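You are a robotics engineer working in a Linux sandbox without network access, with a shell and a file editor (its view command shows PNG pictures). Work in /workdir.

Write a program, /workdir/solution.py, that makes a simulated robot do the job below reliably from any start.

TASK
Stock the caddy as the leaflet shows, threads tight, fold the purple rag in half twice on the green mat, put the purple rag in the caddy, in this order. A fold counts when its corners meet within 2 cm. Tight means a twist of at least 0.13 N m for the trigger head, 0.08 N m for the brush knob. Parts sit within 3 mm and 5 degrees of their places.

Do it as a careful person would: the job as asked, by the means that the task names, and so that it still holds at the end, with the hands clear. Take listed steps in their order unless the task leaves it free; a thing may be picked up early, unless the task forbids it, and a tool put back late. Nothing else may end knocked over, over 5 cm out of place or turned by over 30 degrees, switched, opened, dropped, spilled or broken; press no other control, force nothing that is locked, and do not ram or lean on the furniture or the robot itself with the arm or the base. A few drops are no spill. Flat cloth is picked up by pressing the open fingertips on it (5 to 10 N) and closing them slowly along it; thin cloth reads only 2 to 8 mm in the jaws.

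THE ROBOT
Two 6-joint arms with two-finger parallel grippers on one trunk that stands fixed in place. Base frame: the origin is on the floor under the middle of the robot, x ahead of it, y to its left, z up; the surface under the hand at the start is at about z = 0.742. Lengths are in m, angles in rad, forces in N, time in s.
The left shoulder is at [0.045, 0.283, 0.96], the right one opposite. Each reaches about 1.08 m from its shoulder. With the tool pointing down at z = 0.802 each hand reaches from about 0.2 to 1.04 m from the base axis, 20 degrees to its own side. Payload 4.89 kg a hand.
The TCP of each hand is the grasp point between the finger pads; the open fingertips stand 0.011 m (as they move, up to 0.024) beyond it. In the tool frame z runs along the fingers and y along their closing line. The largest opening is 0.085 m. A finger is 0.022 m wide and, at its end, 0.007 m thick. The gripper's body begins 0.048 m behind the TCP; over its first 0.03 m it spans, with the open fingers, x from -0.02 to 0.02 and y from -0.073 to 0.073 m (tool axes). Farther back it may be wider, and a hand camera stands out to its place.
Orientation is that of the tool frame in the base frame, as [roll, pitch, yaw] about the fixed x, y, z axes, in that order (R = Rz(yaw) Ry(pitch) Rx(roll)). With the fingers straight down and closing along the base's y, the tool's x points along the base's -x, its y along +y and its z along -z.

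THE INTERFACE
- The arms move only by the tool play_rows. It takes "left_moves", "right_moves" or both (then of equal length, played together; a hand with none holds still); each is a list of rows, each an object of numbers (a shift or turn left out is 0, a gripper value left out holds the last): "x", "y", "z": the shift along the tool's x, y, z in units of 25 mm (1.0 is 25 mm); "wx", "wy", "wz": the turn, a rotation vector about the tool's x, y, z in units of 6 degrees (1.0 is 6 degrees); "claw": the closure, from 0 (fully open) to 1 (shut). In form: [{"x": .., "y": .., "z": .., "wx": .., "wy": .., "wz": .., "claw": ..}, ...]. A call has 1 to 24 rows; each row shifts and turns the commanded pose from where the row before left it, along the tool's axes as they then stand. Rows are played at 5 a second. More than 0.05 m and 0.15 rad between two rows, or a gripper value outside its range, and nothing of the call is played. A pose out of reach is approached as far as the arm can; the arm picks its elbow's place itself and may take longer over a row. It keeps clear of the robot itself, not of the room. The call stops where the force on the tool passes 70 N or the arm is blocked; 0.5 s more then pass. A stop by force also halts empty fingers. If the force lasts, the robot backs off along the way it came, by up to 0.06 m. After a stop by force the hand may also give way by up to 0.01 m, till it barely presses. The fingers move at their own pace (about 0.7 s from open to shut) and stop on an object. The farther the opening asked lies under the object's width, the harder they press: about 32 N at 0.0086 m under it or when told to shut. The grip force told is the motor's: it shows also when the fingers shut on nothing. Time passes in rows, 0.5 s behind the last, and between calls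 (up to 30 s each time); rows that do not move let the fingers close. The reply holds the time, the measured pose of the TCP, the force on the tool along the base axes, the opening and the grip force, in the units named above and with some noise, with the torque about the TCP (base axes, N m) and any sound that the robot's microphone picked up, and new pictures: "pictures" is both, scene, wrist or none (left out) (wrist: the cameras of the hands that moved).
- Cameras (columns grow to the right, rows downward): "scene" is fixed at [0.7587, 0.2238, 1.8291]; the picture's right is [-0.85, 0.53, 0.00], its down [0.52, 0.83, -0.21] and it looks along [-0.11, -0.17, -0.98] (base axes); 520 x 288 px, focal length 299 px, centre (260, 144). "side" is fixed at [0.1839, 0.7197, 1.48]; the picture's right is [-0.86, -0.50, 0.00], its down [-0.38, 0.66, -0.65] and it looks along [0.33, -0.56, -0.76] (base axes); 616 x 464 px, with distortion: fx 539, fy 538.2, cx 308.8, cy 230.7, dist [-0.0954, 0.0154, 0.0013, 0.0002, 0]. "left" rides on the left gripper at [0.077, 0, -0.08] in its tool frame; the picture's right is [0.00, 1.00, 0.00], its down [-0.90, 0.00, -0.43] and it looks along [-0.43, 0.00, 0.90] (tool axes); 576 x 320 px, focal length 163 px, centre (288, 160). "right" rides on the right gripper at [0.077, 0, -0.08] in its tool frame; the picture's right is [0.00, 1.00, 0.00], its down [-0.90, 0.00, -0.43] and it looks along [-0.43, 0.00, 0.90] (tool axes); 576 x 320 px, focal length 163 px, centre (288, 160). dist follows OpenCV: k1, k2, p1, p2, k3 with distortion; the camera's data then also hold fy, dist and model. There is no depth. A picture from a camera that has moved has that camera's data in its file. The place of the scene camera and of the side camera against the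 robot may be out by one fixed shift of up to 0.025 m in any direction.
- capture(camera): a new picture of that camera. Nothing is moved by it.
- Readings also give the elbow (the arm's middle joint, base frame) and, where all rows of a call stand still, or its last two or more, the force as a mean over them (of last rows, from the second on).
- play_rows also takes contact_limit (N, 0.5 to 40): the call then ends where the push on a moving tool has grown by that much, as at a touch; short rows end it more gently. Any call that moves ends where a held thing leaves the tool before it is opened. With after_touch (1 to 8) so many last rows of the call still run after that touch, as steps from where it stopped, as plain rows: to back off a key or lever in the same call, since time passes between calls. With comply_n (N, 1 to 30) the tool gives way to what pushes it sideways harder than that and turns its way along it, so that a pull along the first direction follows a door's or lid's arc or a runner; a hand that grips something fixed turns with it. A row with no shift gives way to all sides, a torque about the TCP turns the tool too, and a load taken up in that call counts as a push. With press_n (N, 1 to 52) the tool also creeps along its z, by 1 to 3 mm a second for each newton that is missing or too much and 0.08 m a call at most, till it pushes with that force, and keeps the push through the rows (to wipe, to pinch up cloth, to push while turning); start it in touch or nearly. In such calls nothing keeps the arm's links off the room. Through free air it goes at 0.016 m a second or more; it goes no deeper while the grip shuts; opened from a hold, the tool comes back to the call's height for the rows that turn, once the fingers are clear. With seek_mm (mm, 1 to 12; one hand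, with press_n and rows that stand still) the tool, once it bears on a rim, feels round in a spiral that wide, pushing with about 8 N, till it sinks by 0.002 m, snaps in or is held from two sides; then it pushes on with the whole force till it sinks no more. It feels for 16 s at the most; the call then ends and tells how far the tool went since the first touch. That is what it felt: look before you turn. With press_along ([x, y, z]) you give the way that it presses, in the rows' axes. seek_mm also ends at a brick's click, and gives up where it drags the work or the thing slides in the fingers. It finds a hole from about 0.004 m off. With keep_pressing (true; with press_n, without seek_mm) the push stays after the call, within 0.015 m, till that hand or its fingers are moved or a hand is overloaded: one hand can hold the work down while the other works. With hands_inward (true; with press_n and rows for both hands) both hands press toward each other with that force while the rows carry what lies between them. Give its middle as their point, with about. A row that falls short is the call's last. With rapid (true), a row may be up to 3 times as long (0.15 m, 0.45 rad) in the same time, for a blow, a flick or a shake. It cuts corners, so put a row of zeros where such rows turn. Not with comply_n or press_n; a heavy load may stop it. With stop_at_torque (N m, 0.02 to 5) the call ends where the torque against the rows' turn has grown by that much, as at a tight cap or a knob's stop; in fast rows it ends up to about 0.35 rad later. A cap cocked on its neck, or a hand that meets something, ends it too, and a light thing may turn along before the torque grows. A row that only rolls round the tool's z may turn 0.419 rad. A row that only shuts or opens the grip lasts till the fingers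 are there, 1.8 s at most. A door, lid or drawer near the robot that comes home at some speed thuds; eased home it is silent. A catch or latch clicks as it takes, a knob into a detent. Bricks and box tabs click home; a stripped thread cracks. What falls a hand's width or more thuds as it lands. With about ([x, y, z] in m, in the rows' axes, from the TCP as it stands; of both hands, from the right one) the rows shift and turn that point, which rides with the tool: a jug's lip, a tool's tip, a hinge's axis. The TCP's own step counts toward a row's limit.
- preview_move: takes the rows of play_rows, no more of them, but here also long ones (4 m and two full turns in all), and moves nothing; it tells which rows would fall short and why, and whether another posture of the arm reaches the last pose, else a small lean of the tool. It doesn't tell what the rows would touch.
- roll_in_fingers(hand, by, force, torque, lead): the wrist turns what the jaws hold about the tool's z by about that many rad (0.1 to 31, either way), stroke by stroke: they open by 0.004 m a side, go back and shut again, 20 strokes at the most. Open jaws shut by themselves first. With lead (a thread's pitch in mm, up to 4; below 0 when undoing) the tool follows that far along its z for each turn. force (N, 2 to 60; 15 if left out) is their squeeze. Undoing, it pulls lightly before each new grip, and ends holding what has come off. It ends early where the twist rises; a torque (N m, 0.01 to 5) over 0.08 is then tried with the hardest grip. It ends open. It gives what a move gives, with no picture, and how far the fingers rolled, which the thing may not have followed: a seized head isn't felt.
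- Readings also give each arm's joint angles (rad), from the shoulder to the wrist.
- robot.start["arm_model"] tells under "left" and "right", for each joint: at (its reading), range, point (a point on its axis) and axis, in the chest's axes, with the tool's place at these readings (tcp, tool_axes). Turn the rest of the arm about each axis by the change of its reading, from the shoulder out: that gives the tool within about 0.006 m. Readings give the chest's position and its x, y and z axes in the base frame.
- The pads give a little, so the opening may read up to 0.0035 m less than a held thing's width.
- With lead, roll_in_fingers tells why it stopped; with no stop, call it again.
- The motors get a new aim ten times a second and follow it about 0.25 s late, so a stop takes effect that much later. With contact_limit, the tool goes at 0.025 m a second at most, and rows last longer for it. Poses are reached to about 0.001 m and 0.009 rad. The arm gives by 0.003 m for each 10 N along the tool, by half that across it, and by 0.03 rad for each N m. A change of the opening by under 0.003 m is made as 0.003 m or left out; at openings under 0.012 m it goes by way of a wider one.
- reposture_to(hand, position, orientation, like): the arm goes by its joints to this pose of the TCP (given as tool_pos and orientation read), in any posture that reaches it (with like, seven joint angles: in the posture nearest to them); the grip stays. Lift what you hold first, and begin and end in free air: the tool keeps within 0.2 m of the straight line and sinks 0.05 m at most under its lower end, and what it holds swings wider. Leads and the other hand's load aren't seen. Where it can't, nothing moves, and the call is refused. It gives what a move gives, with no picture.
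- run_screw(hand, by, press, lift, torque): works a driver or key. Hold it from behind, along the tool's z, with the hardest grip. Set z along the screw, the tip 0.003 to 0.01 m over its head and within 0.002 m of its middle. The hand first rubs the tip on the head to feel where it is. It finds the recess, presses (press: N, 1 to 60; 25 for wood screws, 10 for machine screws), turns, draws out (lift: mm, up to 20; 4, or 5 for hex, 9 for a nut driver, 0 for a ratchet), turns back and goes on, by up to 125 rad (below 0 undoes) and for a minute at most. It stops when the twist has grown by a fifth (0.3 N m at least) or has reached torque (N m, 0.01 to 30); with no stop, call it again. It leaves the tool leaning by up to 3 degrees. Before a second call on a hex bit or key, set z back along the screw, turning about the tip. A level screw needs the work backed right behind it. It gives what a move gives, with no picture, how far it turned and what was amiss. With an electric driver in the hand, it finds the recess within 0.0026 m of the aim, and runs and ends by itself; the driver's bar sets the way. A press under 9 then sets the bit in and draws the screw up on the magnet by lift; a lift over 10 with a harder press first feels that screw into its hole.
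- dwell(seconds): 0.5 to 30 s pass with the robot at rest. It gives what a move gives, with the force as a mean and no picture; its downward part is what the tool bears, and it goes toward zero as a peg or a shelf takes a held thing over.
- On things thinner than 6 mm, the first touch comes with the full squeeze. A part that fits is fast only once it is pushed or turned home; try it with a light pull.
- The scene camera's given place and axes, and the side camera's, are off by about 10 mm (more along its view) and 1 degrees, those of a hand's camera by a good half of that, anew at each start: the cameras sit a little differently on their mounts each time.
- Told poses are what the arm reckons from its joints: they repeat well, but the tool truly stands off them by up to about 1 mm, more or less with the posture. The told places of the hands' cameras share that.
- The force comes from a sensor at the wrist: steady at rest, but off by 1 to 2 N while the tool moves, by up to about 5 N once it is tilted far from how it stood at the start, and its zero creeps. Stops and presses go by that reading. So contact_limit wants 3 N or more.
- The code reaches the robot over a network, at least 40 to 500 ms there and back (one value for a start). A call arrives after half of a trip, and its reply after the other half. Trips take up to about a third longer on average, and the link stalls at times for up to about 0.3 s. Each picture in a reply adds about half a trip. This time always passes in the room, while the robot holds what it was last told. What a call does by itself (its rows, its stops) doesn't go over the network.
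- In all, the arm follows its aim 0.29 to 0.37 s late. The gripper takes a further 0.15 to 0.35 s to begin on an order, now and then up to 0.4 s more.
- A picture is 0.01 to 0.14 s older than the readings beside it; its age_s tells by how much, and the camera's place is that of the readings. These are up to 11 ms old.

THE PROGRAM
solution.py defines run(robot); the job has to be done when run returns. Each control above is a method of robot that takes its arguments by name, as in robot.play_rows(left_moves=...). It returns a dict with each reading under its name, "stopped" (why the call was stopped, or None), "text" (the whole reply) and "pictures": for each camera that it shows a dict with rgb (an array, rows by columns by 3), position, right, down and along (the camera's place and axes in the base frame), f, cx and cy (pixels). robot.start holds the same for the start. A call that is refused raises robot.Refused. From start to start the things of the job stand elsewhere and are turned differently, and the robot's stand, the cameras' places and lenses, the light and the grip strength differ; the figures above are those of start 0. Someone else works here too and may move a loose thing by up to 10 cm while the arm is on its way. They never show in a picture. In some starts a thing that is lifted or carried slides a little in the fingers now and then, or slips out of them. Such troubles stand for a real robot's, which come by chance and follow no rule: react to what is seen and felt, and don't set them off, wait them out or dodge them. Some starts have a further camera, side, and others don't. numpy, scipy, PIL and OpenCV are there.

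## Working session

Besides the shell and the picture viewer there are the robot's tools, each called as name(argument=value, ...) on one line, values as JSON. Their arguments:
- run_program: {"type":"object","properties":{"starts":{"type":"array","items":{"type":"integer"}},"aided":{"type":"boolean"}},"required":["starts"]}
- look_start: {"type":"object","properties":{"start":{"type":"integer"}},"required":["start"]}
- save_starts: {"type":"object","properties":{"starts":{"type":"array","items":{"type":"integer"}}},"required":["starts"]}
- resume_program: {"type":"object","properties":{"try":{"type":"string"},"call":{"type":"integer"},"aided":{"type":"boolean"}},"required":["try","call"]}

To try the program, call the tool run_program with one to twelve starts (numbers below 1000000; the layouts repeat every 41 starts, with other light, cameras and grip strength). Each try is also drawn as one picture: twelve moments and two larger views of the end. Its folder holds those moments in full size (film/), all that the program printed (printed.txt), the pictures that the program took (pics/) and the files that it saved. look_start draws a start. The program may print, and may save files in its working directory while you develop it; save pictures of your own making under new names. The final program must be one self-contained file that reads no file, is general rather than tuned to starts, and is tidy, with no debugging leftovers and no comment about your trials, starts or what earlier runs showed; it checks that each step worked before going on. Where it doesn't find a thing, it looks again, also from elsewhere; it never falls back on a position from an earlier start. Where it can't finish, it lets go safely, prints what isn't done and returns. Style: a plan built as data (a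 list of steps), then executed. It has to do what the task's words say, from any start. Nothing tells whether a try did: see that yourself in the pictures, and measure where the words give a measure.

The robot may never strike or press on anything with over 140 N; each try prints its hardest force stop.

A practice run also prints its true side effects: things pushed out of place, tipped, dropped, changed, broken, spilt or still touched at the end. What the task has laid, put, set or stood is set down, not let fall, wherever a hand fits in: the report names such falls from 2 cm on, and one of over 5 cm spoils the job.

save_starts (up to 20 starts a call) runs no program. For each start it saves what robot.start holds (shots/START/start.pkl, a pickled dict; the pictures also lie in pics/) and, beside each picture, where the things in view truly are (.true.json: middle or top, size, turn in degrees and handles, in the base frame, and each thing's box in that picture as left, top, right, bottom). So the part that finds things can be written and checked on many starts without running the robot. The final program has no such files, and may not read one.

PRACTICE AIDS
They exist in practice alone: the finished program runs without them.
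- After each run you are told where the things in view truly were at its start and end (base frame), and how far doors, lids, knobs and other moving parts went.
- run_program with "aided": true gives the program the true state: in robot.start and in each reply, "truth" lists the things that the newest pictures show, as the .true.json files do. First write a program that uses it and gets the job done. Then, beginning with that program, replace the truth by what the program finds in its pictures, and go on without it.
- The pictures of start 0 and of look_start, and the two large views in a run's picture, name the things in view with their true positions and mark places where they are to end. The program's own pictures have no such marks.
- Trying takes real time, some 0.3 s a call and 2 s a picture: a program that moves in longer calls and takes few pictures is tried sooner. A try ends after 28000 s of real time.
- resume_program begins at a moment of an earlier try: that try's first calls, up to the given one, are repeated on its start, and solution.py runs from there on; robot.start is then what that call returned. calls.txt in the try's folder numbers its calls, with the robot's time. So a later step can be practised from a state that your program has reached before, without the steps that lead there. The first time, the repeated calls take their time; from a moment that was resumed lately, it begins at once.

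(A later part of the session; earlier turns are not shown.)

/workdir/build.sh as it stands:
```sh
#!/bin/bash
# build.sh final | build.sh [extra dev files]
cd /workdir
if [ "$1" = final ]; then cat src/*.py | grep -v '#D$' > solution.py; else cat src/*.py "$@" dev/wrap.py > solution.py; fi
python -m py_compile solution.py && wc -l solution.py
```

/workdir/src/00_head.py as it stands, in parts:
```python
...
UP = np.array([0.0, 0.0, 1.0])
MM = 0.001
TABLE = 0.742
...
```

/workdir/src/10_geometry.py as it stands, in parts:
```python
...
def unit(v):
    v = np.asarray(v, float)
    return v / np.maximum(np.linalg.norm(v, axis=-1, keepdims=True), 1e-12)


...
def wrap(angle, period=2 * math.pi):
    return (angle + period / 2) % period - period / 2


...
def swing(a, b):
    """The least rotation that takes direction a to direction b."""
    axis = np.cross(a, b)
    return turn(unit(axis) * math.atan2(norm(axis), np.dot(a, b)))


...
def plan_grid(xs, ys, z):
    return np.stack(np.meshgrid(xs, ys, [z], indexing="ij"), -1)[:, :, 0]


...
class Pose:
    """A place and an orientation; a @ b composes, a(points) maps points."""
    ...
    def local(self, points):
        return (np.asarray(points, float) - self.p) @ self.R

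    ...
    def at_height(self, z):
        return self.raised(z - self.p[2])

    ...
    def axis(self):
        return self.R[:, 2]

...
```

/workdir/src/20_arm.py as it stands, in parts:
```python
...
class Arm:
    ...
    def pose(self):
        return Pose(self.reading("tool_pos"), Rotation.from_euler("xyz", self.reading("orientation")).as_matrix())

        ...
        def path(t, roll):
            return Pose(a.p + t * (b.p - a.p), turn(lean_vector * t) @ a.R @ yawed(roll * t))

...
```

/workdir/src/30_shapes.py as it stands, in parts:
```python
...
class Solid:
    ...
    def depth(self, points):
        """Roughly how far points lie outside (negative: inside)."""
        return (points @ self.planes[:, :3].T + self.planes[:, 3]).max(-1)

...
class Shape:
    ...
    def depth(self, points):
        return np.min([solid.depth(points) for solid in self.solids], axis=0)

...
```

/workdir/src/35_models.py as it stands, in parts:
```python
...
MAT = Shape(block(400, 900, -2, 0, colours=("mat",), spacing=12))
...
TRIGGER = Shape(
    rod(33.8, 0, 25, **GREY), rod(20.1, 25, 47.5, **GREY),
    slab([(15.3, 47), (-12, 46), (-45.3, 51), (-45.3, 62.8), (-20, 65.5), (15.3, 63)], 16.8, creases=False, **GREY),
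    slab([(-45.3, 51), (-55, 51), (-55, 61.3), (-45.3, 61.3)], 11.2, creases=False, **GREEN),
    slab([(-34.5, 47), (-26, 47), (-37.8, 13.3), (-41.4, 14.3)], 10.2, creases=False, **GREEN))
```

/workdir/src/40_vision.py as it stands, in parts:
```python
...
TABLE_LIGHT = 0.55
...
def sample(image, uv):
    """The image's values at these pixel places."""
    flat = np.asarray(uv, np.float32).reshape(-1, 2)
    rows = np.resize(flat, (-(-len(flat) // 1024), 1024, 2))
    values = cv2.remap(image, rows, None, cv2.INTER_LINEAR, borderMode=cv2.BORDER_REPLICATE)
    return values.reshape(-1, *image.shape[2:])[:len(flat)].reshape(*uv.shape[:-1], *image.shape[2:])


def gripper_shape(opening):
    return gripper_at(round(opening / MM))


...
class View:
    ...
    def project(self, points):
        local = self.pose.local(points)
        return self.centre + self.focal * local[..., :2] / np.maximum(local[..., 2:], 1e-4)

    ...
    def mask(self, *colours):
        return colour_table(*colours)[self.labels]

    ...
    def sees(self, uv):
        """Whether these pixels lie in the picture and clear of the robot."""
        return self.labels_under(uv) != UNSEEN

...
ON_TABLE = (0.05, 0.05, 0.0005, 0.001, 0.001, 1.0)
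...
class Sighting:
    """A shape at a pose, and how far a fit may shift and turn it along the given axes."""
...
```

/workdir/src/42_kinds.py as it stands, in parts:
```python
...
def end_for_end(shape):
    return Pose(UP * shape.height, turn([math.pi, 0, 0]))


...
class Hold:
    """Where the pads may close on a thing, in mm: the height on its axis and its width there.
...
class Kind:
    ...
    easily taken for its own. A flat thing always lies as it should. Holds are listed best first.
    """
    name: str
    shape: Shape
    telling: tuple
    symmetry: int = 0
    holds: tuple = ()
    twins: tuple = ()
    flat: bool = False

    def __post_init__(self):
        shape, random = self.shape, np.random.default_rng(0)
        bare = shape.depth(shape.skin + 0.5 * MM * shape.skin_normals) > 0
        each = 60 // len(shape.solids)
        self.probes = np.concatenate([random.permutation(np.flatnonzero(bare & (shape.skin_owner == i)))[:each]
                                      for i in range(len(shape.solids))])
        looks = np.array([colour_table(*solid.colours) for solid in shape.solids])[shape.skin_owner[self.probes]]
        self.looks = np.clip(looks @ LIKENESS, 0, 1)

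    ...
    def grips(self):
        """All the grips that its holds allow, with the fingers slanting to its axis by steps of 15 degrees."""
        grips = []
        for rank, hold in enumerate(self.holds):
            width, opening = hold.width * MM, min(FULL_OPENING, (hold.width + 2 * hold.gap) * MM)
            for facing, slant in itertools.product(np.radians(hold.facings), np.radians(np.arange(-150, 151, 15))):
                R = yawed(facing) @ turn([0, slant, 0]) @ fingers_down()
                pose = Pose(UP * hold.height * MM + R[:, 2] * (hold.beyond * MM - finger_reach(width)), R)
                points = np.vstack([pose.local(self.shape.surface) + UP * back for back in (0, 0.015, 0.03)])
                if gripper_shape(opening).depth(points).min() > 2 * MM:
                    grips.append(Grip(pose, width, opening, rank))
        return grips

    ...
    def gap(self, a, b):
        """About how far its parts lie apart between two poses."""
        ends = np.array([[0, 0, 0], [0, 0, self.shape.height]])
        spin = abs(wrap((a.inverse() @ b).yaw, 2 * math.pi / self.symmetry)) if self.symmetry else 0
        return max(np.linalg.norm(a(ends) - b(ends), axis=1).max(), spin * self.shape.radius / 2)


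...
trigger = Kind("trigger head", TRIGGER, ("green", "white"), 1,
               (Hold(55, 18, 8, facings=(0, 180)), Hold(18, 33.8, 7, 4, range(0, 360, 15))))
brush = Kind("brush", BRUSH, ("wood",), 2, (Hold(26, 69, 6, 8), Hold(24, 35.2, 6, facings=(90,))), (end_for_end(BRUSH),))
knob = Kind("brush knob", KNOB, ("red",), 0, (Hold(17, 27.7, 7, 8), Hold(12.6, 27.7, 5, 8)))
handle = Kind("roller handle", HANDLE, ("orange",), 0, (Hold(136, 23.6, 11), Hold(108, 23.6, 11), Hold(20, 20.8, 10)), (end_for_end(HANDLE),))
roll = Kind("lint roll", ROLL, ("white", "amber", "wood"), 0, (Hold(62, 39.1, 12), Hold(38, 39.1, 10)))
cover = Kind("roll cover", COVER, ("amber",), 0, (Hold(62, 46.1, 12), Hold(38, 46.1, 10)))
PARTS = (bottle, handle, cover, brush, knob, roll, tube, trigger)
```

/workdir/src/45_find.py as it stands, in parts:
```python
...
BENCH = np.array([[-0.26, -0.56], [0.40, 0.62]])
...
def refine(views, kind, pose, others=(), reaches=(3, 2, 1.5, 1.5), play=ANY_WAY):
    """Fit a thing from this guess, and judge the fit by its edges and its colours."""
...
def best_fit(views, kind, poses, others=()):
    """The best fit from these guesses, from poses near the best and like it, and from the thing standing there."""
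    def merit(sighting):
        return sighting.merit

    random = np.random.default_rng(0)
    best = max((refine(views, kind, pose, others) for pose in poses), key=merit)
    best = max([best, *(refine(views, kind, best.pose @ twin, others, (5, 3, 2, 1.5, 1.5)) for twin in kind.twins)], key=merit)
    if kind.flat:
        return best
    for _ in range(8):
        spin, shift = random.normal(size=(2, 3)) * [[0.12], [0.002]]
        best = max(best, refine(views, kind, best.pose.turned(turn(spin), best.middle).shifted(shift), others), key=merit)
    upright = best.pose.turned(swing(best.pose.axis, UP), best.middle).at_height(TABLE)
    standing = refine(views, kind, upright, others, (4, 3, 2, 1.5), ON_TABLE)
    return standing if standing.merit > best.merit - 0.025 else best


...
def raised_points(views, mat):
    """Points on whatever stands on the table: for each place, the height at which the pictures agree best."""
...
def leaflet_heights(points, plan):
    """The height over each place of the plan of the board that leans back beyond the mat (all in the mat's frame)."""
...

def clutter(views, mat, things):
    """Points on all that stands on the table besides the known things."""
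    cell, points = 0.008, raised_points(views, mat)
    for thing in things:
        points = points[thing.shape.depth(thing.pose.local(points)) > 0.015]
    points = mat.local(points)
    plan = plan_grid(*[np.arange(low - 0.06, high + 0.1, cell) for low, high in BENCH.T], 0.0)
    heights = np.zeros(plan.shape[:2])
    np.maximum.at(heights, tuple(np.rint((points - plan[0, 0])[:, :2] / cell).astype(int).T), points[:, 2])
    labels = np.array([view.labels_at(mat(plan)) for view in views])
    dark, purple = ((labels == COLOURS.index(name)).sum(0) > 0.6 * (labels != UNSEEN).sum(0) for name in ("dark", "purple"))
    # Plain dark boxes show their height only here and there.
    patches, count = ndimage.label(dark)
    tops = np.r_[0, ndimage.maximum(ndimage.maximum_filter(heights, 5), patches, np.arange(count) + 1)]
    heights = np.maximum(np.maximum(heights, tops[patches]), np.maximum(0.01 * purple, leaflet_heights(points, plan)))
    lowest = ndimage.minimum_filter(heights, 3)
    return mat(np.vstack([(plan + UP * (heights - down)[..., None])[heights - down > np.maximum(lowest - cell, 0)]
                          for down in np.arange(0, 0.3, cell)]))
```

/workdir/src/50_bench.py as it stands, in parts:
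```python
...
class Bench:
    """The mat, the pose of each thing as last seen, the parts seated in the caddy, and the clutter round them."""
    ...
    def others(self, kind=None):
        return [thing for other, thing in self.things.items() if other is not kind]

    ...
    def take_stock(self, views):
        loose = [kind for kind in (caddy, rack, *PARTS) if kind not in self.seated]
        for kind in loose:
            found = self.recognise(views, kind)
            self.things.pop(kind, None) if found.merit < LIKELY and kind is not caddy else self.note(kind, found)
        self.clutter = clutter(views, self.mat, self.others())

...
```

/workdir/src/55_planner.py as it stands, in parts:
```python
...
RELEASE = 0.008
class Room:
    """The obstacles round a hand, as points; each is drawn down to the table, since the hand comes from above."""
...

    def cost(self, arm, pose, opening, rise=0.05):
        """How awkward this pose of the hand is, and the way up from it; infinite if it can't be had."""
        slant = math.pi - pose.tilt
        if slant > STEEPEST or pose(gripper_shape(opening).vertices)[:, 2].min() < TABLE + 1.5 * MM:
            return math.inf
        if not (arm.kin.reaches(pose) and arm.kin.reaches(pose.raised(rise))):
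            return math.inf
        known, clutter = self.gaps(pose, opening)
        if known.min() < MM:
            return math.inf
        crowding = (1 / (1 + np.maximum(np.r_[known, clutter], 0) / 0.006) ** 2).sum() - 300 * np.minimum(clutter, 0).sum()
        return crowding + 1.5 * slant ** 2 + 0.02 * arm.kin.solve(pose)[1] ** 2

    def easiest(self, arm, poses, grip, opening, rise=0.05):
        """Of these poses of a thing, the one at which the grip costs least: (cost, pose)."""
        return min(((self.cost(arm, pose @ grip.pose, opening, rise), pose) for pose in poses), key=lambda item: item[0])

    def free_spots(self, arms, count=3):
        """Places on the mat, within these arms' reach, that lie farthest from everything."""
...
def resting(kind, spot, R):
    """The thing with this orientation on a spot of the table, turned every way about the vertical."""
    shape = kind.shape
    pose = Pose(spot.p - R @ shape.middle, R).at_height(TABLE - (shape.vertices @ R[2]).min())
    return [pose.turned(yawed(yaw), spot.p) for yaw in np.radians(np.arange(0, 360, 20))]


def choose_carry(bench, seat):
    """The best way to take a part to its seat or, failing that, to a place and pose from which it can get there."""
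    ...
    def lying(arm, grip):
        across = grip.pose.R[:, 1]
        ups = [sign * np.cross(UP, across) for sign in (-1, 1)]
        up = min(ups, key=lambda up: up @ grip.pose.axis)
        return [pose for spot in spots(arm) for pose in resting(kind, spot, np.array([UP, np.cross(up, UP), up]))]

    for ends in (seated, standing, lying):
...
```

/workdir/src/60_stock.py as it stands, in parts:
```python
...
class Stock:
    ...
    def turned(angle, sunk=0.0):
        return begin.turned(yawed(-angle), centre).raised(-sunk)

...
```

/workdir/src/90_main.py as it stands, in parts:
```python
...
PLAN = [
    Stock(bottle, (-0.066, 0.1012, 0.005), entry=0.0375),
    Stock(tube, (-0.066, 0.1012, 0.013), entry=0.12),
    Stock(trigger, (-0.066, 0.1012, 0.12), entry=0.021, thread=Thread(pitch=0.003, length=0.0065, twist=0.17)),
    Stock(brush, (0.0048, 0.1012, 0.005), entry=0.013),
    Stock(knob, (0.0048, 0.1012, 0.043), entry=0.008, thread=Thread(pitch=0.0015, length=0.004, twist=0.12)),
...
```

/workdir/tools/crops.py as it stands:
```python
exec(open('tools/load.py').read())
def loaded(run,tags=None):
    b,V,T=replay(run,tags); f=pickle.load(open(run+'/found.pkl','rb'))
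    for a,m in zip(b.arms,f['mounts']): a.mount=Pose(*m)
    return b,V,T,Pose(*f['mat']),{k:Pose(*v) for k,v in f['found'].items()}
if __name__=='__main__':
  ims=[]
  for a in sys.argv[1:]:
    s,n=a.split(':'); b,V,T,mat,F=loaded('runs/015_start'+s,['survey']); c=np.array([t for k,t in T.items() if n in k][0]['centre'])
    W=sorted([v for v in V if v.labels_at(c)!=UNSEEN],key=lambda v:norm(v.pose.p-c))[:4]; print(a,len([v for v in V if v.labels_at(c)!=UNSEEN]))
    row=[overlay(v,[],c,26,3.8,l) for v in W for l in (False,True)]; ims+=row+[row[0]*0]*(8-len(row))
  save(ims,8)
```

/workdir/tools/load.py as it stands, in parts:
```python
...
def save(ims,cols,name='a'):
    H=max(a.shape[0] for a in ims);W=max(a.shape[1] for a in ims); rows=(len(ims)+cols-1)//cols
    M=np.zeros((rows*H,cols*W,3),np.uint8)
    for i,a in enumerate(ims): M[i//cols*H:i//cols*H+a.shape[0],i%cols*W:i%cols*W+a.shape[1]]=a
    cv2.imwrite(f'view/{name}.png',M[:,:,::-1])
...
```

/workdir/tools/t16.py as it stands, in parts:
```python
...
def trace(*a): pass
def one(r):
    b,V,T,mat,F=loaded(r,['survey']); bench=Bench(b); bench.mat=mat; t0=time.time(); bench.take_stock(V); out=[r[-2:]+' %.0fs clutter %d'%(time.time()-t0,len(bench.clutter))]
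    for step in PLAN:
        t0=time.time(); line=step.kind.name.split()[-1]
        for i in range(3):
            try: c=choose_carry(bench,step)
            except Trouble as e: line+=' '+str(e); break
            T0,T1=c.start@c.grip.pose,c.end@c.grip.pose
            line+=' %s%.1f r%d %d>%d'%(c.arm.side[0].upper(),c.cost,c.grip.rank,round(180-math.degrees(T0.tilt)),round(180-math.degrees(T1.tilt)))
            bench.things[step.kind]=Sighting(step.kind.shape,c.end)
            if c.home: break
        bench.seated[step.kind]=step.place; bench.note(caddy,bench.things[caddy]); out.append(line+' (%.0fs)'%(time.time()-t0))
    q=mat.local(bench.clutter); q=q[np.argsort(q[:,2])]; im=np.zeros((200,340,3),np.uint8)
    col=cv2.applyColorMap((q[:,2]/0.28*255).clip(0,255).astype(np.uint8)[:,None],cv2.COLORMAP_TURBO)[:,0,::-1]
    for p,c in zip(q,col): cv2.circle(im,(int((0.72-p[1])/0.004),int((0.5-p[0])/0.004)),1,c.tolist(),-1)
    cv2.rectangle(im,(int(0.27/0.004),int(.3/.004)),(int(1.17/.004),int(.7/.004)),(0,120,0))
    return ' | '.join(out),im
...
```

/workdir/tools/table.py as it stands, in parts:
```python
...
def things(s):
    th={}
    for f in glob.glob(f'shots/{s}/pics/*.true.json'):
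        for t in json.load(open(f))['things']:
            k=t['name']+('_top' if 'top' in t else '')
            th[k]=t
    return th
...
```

```bash
cd /workdir && python - <<'E'
s=open('src/42_kinds.py').read()
s=s.replace("Hold(26, 69, 6, 8)","Hold(29, 69, 4, 8)")
s=s.replace("    flat: bool = False\n","    flat: bool = False\n    ends_alike: bool = False\n")
s=s.replace("Hold(12.6, 27.7, 5, 8)))","Hold(12.6, 27.7, 5, 8)), ends_alike=True)").replace("Hold(38, 39.1, 10)))","Hold(38, 39.1, 10)), ends_alike=True)").replace("Hold(38, 46.1, 10)))","Hold(38, 46.1, 10)), ends_alike=True)")
open('src/42_kinds.py','w').write(s)
s=open('src/45_find.py').read()
s=s.replace('''    upright = best.pose.turned(swing(best.pose.axis, UP), best.middle).at_height(TABLE)
    standing = refine(views, kind, upright, others, (4, 3, 2, 1.5), ON_TABLE)
    return standing if standing.merit > best.merit - 0.025 else best
''','''    if kind.ends_alike and best.pose.axis[2] < 0:
        best.pose = best.pose @ end_for_end(kind.shape)
    upright = best.pose.turned(swing(best.pose.axis, UP), best.middle).at_height(TABLE)
    standing = refine(views, kind, upright, others, (4, 3, 2, 1.5), ON_TABLE)
    return standing if standing.merit > best.merit - (0.08 if kind.gap(standing.pose, best.pose) < 0.004 else 0.025) else best
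''')
open('src/45_find.py','w').write(s)
E
cat > tools/t17.py <<'E'
exec(open('tools/crops.py').read().split("if __name__")[0])
for s in ('43','52','63'):
    b,V,T,mat,F=loaded('runs/015_start'+s,[0]); P=F['trigger head']; print(s,P.p,P.R[2],'low',(P(TRIGGER.vertices)[:,2].min()-TABLE)*1000)
    for g in trigger.grips:
        G=P@g.pose; sl=180-np.degrees(G.tilt); own=180-np.degrees(g.pose.tilt)
        if sl<62 and own<62 and abs(G.R[2,1])<0.3: print('   r%d slant %d own %d closing z %.2f table %.1f place %.1f'%(g.rank,sl,own,G.R[2,1],(G(gripper_shape(g.opening).vertices)[:,2].min()-TABLE)*1000,g.pose(gripper_shape(g.opening).vertices)[:,2].min()*1000),'camz %.2f'%G.R[2,0])
E
python tools/t17.py; python tools/crops.py 43:trigger 52:trigger
```

```text
43 [0.7829 0.4227 0.7645] [ 0.0123  0.9778 -0.2092] low 0.36024481999175073
   r1 slant 44 own 59 closing z 0.24 table 0.5 place 5.5 camz -0.65
   r1 slant 44 own 59 closing z -0.24 table 0.5 place -27.2 camz 0.65
52 [0.9456 0.3327 0.763 ] [ 0.0184  0.9831 -0.1819] low -0.12909208168743191
   r1 slant 42 own 59 closing z 0.24 table -0.2 place 5.5 camz -0.63
   r1 slant 42 own 59 closing z -0.24 table -0.2 place -27.2 camz 0.63
63 [0.7104 0.5302 0.7608] [ 0.0295  0.9955 -0.0897] low -0.25480046895764996
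   r1 slant 37 own 59 closing z 0.23 table -0.1 place 5.5 camz -0.56
   r1 slant 37 own 59 closing z -0.23 table -0.1 place -27.2 camz 0.56
43:trigger 5
52:trigger 6
```

```bash
cd /workdir && python - <<'E'
s=open('src/42_kinds.py').read()
s=s.replace("Hold(18, 33.8, 7, 4, range(0, 360, 15))","Hold(16, 33.8, 6, 4, range(0, 360, 10))").replace("min() > 2 * MM","min() > MM")
open('src/42_kinds.py','w').write(s)
s=open('src/55_planner.py').read()
s=s.replace('''    def cost(self, arm, pose, opening, rise=0.05):''','''    def cost(self, arm, pose, width, opening, rise):''')
s=s.replace("pose(gripper_shape(opening).vertices)[:, 2].min() < TABLE + 1.5 * MM","pose(gripper_shape(width).vertices)[:, 2].min() < TABLE + 1.5 * MM")
s=s.replace("self.cost(arm, pose @ grip.pose, opening, rise)","self.cost(arm, pose @ grip.pose, grip.width, opening, rise)")
open('src/55_planner.py','w').write(s)
s=open('tools/t16.py').read()
s=s.replace("t0=time.time(); bench.take_stock(V);","t0=time.time(); cached(bench,V,r);")
s=s.replace("def one(r):","""def cached(bench,V,r):
    f=r+'/stock.pkl'
    if not os.path.exists(f):
        bench.take_stock(V); pickle.dump(({k.name:(s.pose.p,s.pose.R) for k,s in bench.things.items()},bench.clutter),open(f,'wb'))
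    d,bench.clutter=pickle.load(open(f,'rb')); bench.things={k:Sighting(k.shape,Pose(*d[k.name])) for k in (caddy,rack,*PARTS) if k.name in d}
def one(r):""")
open('tools/t16.py','w').write(s)
E
export OMP_NUM_THREADS=1 OPENBLAS_NUM_THREADS=1; time python tools/t16.py | cut -d'|' -f1,4-
```

```text
43 53s clutter 9837 | head L2.0 r1 12>0 R4.3 r1 31>60 L1.7 r0 0>0 (7s) | brush R2.5 r0 0>0 (1s) | knob R2.1 r0 0>0 (1s) | handle L1.7 r0 0>0 (3s) | roll L1.8 r0 0>0 (3s) | cover R2.1 r0 0>0 (2s)
44 62s clutter 9767 | head L1.6 r0 0>0 (0s) | brush R2.6 r0 0>0 (0s) | knob R2.2 r0 0>0 (1s) | handle L1.6 r0 0>0 (1s) | roll R2.0 r0 11>15 (1s) | cover R2.3 r0 15>15 (2s)
49 58s clutter 9642 | head L4.3 r0 28>60 L1.6 r0 0>0 (5s) | brush R2.5 r0 0>0 (1s) | knob R2.1 r0 0>0 (2s) | handle L1.6 r0 0>0 (2s) | roll R1.8 r0 0>0 (2s) | cover L2.0 r0 0>0 (4s)
52 61s clutter 8907 | head L2.1 r1 5>15 L1.9 r1 0>0 L1.9 r1 0>0 (10s) | brush L2.6 r0 0>0 (0s) | knob R2.2 r0 0>0 (1s) | handle L1.6 r0 0>0 (1s) | roll R1.8 r0 0>0 (2s) | cover R2.1 r0 0>0 (1s)
57 71s clutter 9449 | head L1.7 r0 0>0 (0s) | brush L2.5 r0 0>0 (0s) | knob R1.6 r0 0>0 L2.1 r0 0>0 (3s) | handle L2.2 r1 15>15 (1s) | roll R2.0 r0 15>15 (1s) | cover L2.3 r0 15>15 (2s)
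59 53s clutter 9446 | head L1.7 r0 2>0 (0s) | brush R2.6 r0 0>0 (0s) | knob L2.1 r0 0>0 (2s) | handle L3.3 r1 6>45 (1s) | roll L1.8 r0 0>0 (2s) | cover L2.0 r0 0>0 (3s)
61 66s clutter 9292 | head L4.7 r1 39>60 L1.6 r0 0>0 (1s) | brush L2.6 r0 0>0 (0s) | knob L2.1 r0 0>0 (2s) | handle L1.9 r0 16>15 (2s) | roll L1.8 r0 0>0 (2s) | cover L2.0 r0 0>0 (2s)
63 57s clutter 9927 | head L5.0 r1 36>60 L1.7 r0 0>0 (1s) | brush R2.3 r1 0>0 L3.2 r0 0>0 (1s) | knob L2.1 r0 0>0 (2s) | handle L2.1 r1 8>15 R3.5 r0 45>45 (2s) | roll R3.6 r0 41>45 (1s) | cover L2.0 r0 0>0 (2s)
66 61s clutter 9061 | head L4.9 r1 44>45 L1.7 r0 0>0 (1s) | brush L2.5 r0 0>0 (0s) | knob R2.1 r0 0>0 (1s) | handle L4.2 r1 16>60 (0s) | roll R1.8 r0 0>0 (2s) | cover R2.0 r0 0>0 (3s)
67 62s clutter 8730 | head L1.6 r0 0>0 (0s) | brush R2.5 r0 0>0 (0s) | knob R2.1 r0 0>0 (1s) | handle L1.6 r0 0>0 (2s) | roll R1.8 r0 0>0 (2s) | cover L2.0 r0 0>0 (3s)
71 49s clutter 8639 | head L2.0 r0 26>0 (0s) | brush L2.4 r0 0>0 (0s) | knob L2.1 r0 0>0 (1s) | handle L1.6 r0 0>0 (1s) | roll R1.8 r0 0>0 (2s) | cover R2.0 r0 0>0 (2s)
77 55s clutter 8186 | head L4.2 r1 25>60 L1.6 r0 0>0 (1s) | brush L2.5 r0 0>0 (0s) | knob R2.1 r0 0>0 (1s) | handle L1.6 r0 0>0 (1s) | roll R1.8 r0 0>0 (1s) | cover R2.1 r0 0>0 (2s)
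real	7m11.089s
user	13m59.181s
sys	0m2.332s
```

View /workdir/view/a.png

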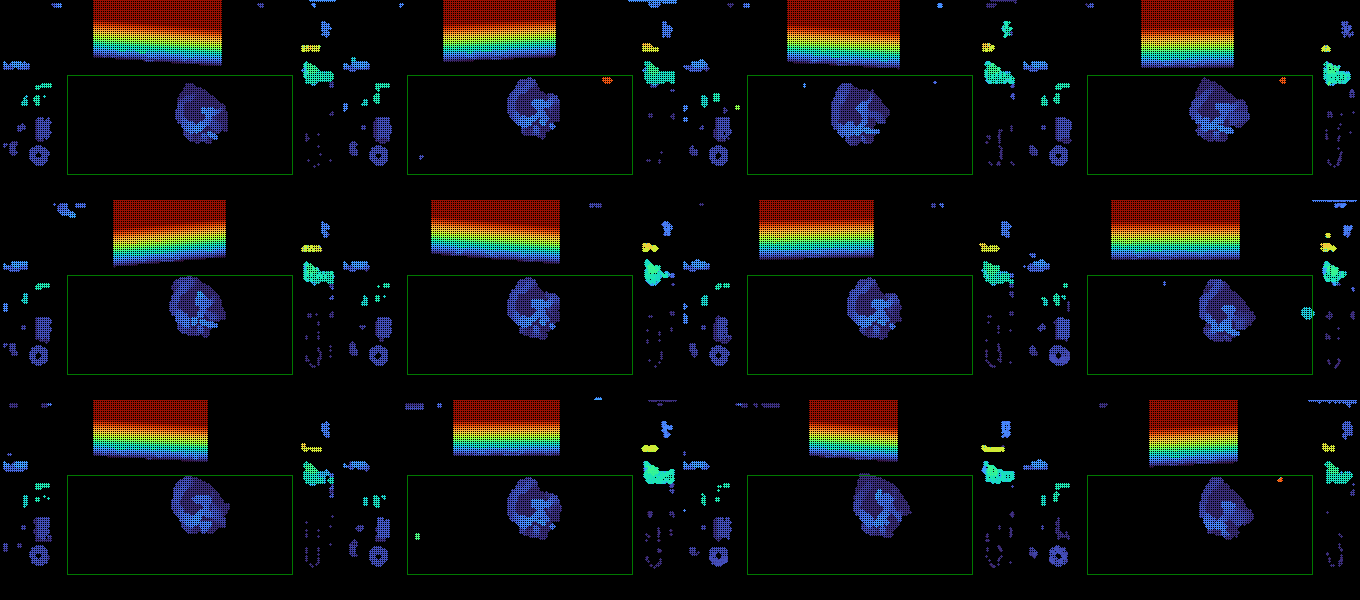

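```bash
cd /workdir && python - <<'E'
s=open('src/45_find.py').read()
a=s.index('def clutter(')
s=s[:a]+'''def mostly(views, points, test):
    """Where most of the views that see these points pass a test, given as a picture for each view."""
    pixels = [view.project(points) for view in views]
    seen = np.array([view.sees(uv) for view, uv in zip(views, pixels)])
    passed = np.array([sample(test(view).astype(np.float32), uv) > 0.5 for view, uv in zip(views, pixels)])
    return (seen & passed).sum(0) > 0.6 * seen.sum(0)


def clutter(views, mat, things):
    """Points on all that stands on the table besides the known things."""
    cell, points = 0.008, raised_points(views, mat)
    for thing in things:
        points = points[thing.shape.depth(thing.pose.local(points)) > 0.015]
    points = mat.local(points[(points[:, 2] < TABLE + 0.08) | (MAT.depth(mat.local(points) * [1, 1, 0]) > MM)])
    plan = plan_grid(*[np.arange(low - 0.06, high + 0.1, cell) for low, high in BENCH.T], 0.0)
    heights = np.zeros(plan.shape[:2])
    np.maximum.at(heights, tuple(np.rint((points - plan[0, 0])[:, :2] / cell).astype(int).T), points[:, 2])
    # Plain dark boxes show their height only here and there.
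    dim = mostly(views, mat(plan), lambda view: view.light < TABLE_LIGHT / 2) & (MAT.depth(plan) > 0.01)
    patches, count = ndimage.label(ndimage.binary_opening(dim, np.ones((3, 3))))
    tops = np.r_[0, ndimage.maximum(ndimage.maximum_filter(heights, 3), patches, np.arange(count) + 1)]
    small = np.bincount(patches.ravel()) * cell ** 2 < 0.012
    rag = 0.01 * mostly(views, mat(plan), lambda view: view.mask("purple"))
    heights = np.maximum(np.maximum(heights, (tops * small)[patches]), np.maximum(rag, leaflet_heights(points, plan)))
    lowest = ndimage.minimum_filter(heights, 3)
    return mat(np.vstack([(plan + UP * (heights - down)[..., None])[heights - down > np.maximum(lowest - cell, 0)]
                          for down in np.arange(0, 0.3, cell)]))


'''
open('src/45_find.py','w').write(s)
E
cat > tools/t17.py <<'E'
exec(open('tools/t16.py').read().split("def one(r)")[0])
def one(s):
    r='runs/015_start'+s; b,V,T,mat,F=loaded(r,['survey']); bench=Bench(b); bench.mat=mat; cached(bench,V,r)
    bench.clutter=clutter(V,mat,bench.others())
    d=pickle.load(open(r+'/stock.pkl','rb')); pickle.dump((d[0],bench.clutter),open(r+'/stock.pkl','wb'))
    q=mat.local(bench.clutter); q=q[np.argsort(q[:,2])]; im=np.zeros((200,340,3),np.uint8)
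    col=cv2.applyColorMap((q[:,2]/0.28*255).clip(0,255).astype(np.uint8)[:,None],cv2.COLORMAP_TURBO)[:,0,::-1]
    for p,c in zip(q,col): cv2.circle(im,(int((0.72-p[1])/0.004),int((0.5-p[0])/0.004)),1,c.tolist(),-1)
    cv2.rectangle(im,(int(0.27/0.004),int(.3/.004)),(int(1.17/.004),int(.7/.004)),(0,120,0))
    if s=='52':
        c=choose_carry(bench,PLAN[2]); bench.things[trigger]=Sighting(TRIGGER,c.end); room=Room(bench,trigger); L=b.left; print(c.end.p,c.end.R)
        spots=room.free_spots({L}); print([x.p for x in spots])
        for g in trigger.grips:
            k,st=room.easiest(L,[c.end],g,g.opening)
            if k<9 and g.pose.tilt>2.05: print(g.rank,'%.1f'%k,180-np.degrees(g.pose.tilt),room.easiest(L,[p for sp in spots for p in resting(trigger,sp,np.eye(3))],g,g.width+RELEASE)[0])
    return im
from multiprocessing import Pool
save(Pool(2).map(one,[r[-2:] for r in RUNS]),4)
E
export OMP_NUM_THREADS=1 OPENBLAS_NUM_THREADS=1; python tools/t17.py
```

```text
[ 0.5489 -0.1851  0.7589] [[ 0.6428 -0.      0.766 ]
 [ 0.766  -0.     -0.6428]
 [ 0.      1.      0.    ]]
[array([ 0.5617, -0.2208,  0.742 ]), array([ 0.5618, -0.2808,  0.742 ]), array([ 0.5616, -0.1608,  0.742 ])]
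```

View /workdir/view/a.png

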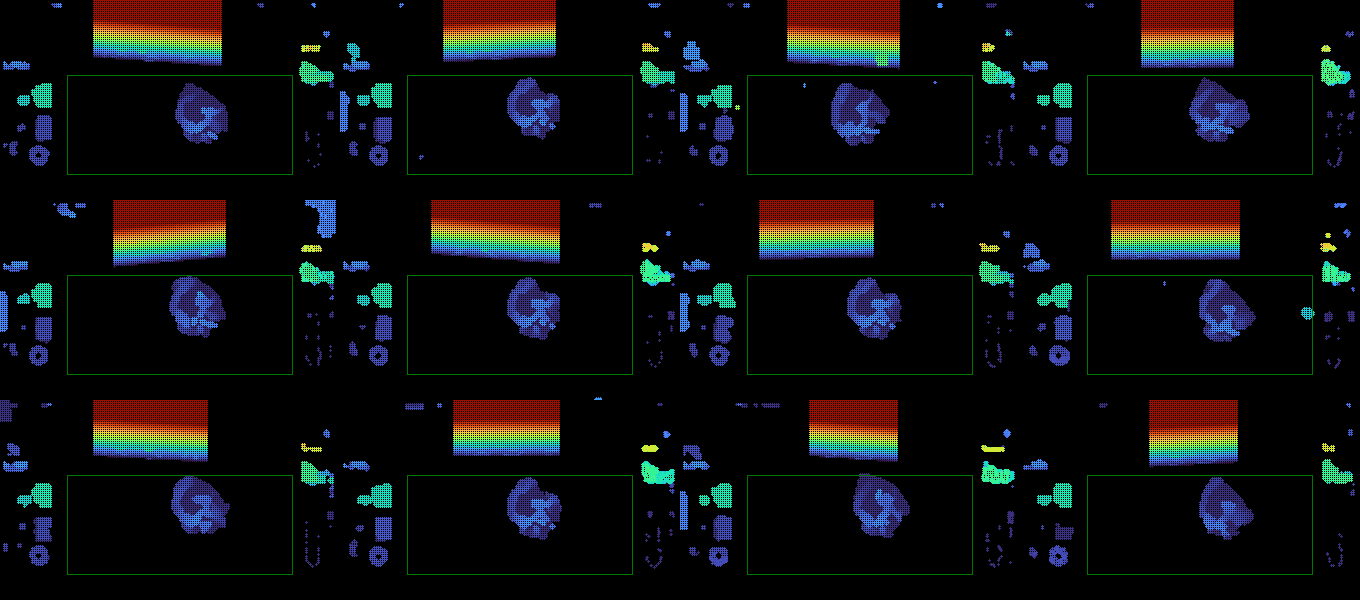

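```bash
cd /workdir && python - <<'E'
s=open('src/55_planner.py').read()
s=s.replace('''        return [pose for spot in spots(arm) for pose in resting(kind, spot, np.array([UP, np.cross(up, UP), up]))]
''','''        poses = [pose for spot in spots(arm) for pose in resting(kind, spot, np.array([UP, np.cross(up, UP), up]))]
        return [pose for pose in poses if pose.axis @ unit(arm.kin.shoulder - pose.p) > 0.6]
''')
open('src/55_planner.py','w').write(s)
E
./build.sh
```

```text
1651 solution.py
```

run_program(starts=[44,49,59], aided=true)

```text
start 44: the program ran to its end; ended at 352 s after 137 calls; force stops 1, the hardest at 70 N; side effects: ck head is still touched; ck brush is still touched; picture: runs/024_start44/film.png
truly, at the start (base frame, m): square bottle middle [0.507, -0.337, 0.806], turned -158.0 degrees; dip tube middle [0.5, 0.4, 0.814], turned -90.0 degrees; seat brush middle [0.54, -0.206, 0.765], turned -76.0 degrees; roller handle middle [0.789, 0.399, 0.818], turned 35.0 degrees; lint roll middle [0.571, -0.467, 0.78], turned 121.0 degrees; roll cover middle [0.77, -0.209, 0.78], turned -109.0 degrees; trigger head middle [0.734, 0.195, 0.775], turned -10.0 degrees; brush knob middle [0.429, -0.392, 0.755], turned 47.0 degrees; purple rag middle [0.649, -0.068, 0.761], its own corners [[0.621, -0.062, 0.744], [0.586, -0.149, 0.78], [0.615, -0.175, 0.744], [0.764, -0.041, 0.744]], 37% lying open; green mat top [0.6, -0.01, 0.742], turned 90.0 degrees; caddy top [0.567, 0.17, 0.747], turned 176.0 degrees; caddy middle [0.57, 0.212, 0.766], turned -4.0 degrees; red plug middle [0.634, -0.521, 0.747], turned 90.0 degrees; torch middle [0.824, -0.55, 0.883], turned -90.0 degrees; red plug middle [0.634, -0.567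, 0.747], turned 90.0 degrees; red lead middle [0.519, -0.544, 0.743]
truly, at the end (base frame, m): square bottle middle [0.51, 0.317, 0.811], turned -94.0 degrees; dip tube middle [0.51, 0.317, 0.819], turned -107.0 degrees; seat brush middle [0.577, 0.313, 0.821], turned 176.0 degrees; roller handle middle [0.789, 0.399, 0.818], turned 35.0 degrees; lint roll middle [0.571, -0.467, 0.78], turned 121.0 degrees; roll cover middle [0.77, -0.209, 0.78], turned -109.0 degrees; trigger head middle [0.493, 0.318, 0.894], turned -4.0 degrees; brush knob middle [0.429, -0.392, 0.755], turned 47.0 degrees; purple rag middle [0.649, -0.068, 0.761], its own corners [[0.621, -0.062, 0.744], [0.586, -0.149, 0.78], [0.615, -0.175, 0.744], [0.764, -0.041, 0.744]], 37% lying open; green mat top [0.6, -0.01, 0.742], turned 90.0 degrees; caddy top [0.567, 0.17, 0.747], turned 176.0 degrees; caddy middle [0.57, 0.212, 0.766], turned -4.0 degrees; tank lid middle [0.585, 0.53, 0.756], turned -90.0 degrees; waste tank middle [0.71, 0.53, 0.79], turned -90.0 degrees; vent cap middle [0.475, 0.555, 0.753], turned -90.0 degrees; float middle [0.59, 0.615, 0.751], turned -90.0 degrees
put in the brush: an arm was stopped on its way (stopped in row 21 (right hand): the force on the tool passed its limit at 70 N (the readings are from after the stop); the commanded pose is now the measured one)

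start 49: the program ran to its end; ended at 728 s after 259 calls; force stops 0; side effects: ck knob is still touched; picture: runs/024_start49/film.png
truly, at the start (base frame, m): square bottle middle [0.769, -0.256, 0.806], turned -180.0 degrees; dip tube middle [0.5, 0.35, 0.814], turned -90.0 degrees; seat brush middle [0.571, -0.372, 0.765], turned 124.0 degrees; roller handle middle [0.792, 0.28, 0.818], turned -51.0 degrees; lint roll middle [0.702, -0.244, 0.78], turned -4.0 degrees; roll cover middle [0.569, -0.291, 0.78], turned -90.0 degrees; trigger head middle [0.557, 0.412, 0.778], turned 99.0 degrees; brush knob middle [0.575, -0.224, 0.755], turned -177.0 degrees; purple rag middle [0.626, -0.055, 0.759], its own corners [[0.587, -0.046, 0.744], [0.568, -0.137, 0.781], [0.642, -0.183, 0.744], [0.736, -0.014, 0.744]], 43% lying open; green mat top [0.6, -0.06, 0.742], turned 90.0 degrees; caddy top [0.543, 0.185, 0.747], turned 90.0 degrees; torch middle [0.824, -0.6, 0.883], turned -90.0 degrees; red plug middle [0.634, -0.571, 0.747], turned 90.0 degrees; caddy middle [0.585, 0.185, 0.766], turned -90.0 degrees; red plug middle [0.634, -0.617, 0.747], turned 90.0 degrees; red lead middle [0.519, -0.594, 0.743]
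truly, at the end (base frame, m): square bottle middle [0.686, 0.251, 0.811], turned -178.0 degrees; dip tube middle [0.686, 0.251, 0.819], turned -98.0 degrees; seat brush middle [0.686, 0.18, 0.77], turned -91.0 degrees; roller handle middle [0.792, 0.28, 0.818], turned -51.0 degrees; lint roll middle [0.702, -0.244, 0.78], turned -4.0 degrees; roll cover middle [0.569, -0.291, 0.78], turned -90.0 degrees; trigger head middle [0.67, 0.256, 0.894], turned -16.0 degrees; brush knob middle [0.686, 0.18, 0.796], turned -61.0 degrees; purple rag middle [0.626, -0.055, 0.759], its own corners [[0.587, -0.046, 0.744], [0.568, -0.137, 0.781], [0.642, -0.183, 0.744], [0.736, -0.014, 0.744]], 43% lying open; green mat top [0.6, -0.06, 0.742], turned 90.0 degrees; caddy top [0.543, 0.185, 0.747], turned 90.0 degrees; caddy middle [0.585, 0.185, 0.766], turned -90.0 degrees; waste tank middle [0.71, 0.48, 0.79], turned -90.0 degrees; motor cover middle [0.505, 0.685, 0.794], turned -90.0 degrees; chair kit leaflet middle [0.931, -0.032, 0.873], turned -93.0 degrees; vent cap middle [0.475, 0.505, 0.753], turned -90.0 degrees
screw on the brush knob: the brush knob doesn't get tight

start 59: the program ran to its end; ended at 148 s after 54 calls; force stops 0; side effects: ck bottle is still touched; picture: runs/024_start59/film.png
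truly, at the start (base frame, m): square bottle middle [0.437, 0.043, 0.806], turned 91.0 degrees; dip tube middle [0.45, 0.45, 0.814], turned -90.0 degrees; seat brush middle [0.654, -0.283, 0.765], turned 85.0 degrees; roller handle middle [0.805, 0.21, 0.795], turned -54.0 degrees; lint roll middle [0.408, -0.257, 0.78], turned 75.0 degrees; roll cover middle [0.618, -0.21, 0.78], turned -117.0 degrees; trigger head middle [0.515, 0.467, 0.783], turned -178.0 degrees; brush knob middle [0.537, -0.287, 0.755], turned -29.0 degrees; purple rag middle [0.599, -0.018, 0.761], its own corners [[0.571, -0.012, 0.744], [0.536, -0.099, 0.78], [0.565, -0.125, 0.744], [0.714, 0.009, 0.744]], 37% lying open; green mat top [0.55, 0.04, 0.742], turned 90.0 degrees; caddy top [0.559, 0.277, 0.747], turned -66.0 degrees; waste tank middle [0.66, 0.58, 0.79], turned -90.0 degrees; caddy middle [0.521, 0.26, 0.766], turned 114.0 degrees; brush nozzle middle [0.645, 0.665, 0.791], turned 0.0 degrees; tank lid middle [0.535, 0.58, 0.756], turned -90.0 degrees; float middle [0.54, 0.665, 0.751], turned -90.0 degrees
truly, at the end (base frame, m): square bottle middle [0.538, 0.253, 0.995], turned -110.0 degrees; dip tube middle [0.45, 0.45, 0.814], turned -90.0 degrees; seat brush middle [0.654, -0.283, 0.765], turned 85.0 degrees; roller handle middle [0.805, 0.21, 0.795], turned -54.0 degrees; lint roll middle [0.408, -0.257, 0.78], turned 75.0 degrees; roll cover middle [0.618, -0.21, 0.78], turned -117.0 degrees; trigger head middle [0.515, 0.467, 0.783], turned -178.0 degrees; brush knob middle [0.537, -0.287, 0.755], turned -29.0 degrees; purple rag middle [0.599, -0.018, 0.761], its own corners [[0.571, -0.012, 0.744], [0.536, -0.099, 0.78], [0.565, -0.125, 0.744], [0.714,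 0.009, 0.744]], 37% lying open; green mat top [0.55, 0.04, 0.742], turned 90.0 degrees; caddy top [0.559, 0.277, 0.747], turned -66.0 degrees; caddy middle [0.521, 0.26, 0.766], turned 114.0 degrees; vent cap middle [0.425, 0.605, 0.753], turned -90.0 degrees; foam filter middle [0.455, 0.695, 0.751], turned -90.0 degrees; tank lid middle [0.535, 0.58, 0.756], turned -90.0 degrees; motor cover middle [0.455, 0.785, 0.794], turned -90.0 degrees
put in the bottle: the caddy doesn't stay where it was seen
```

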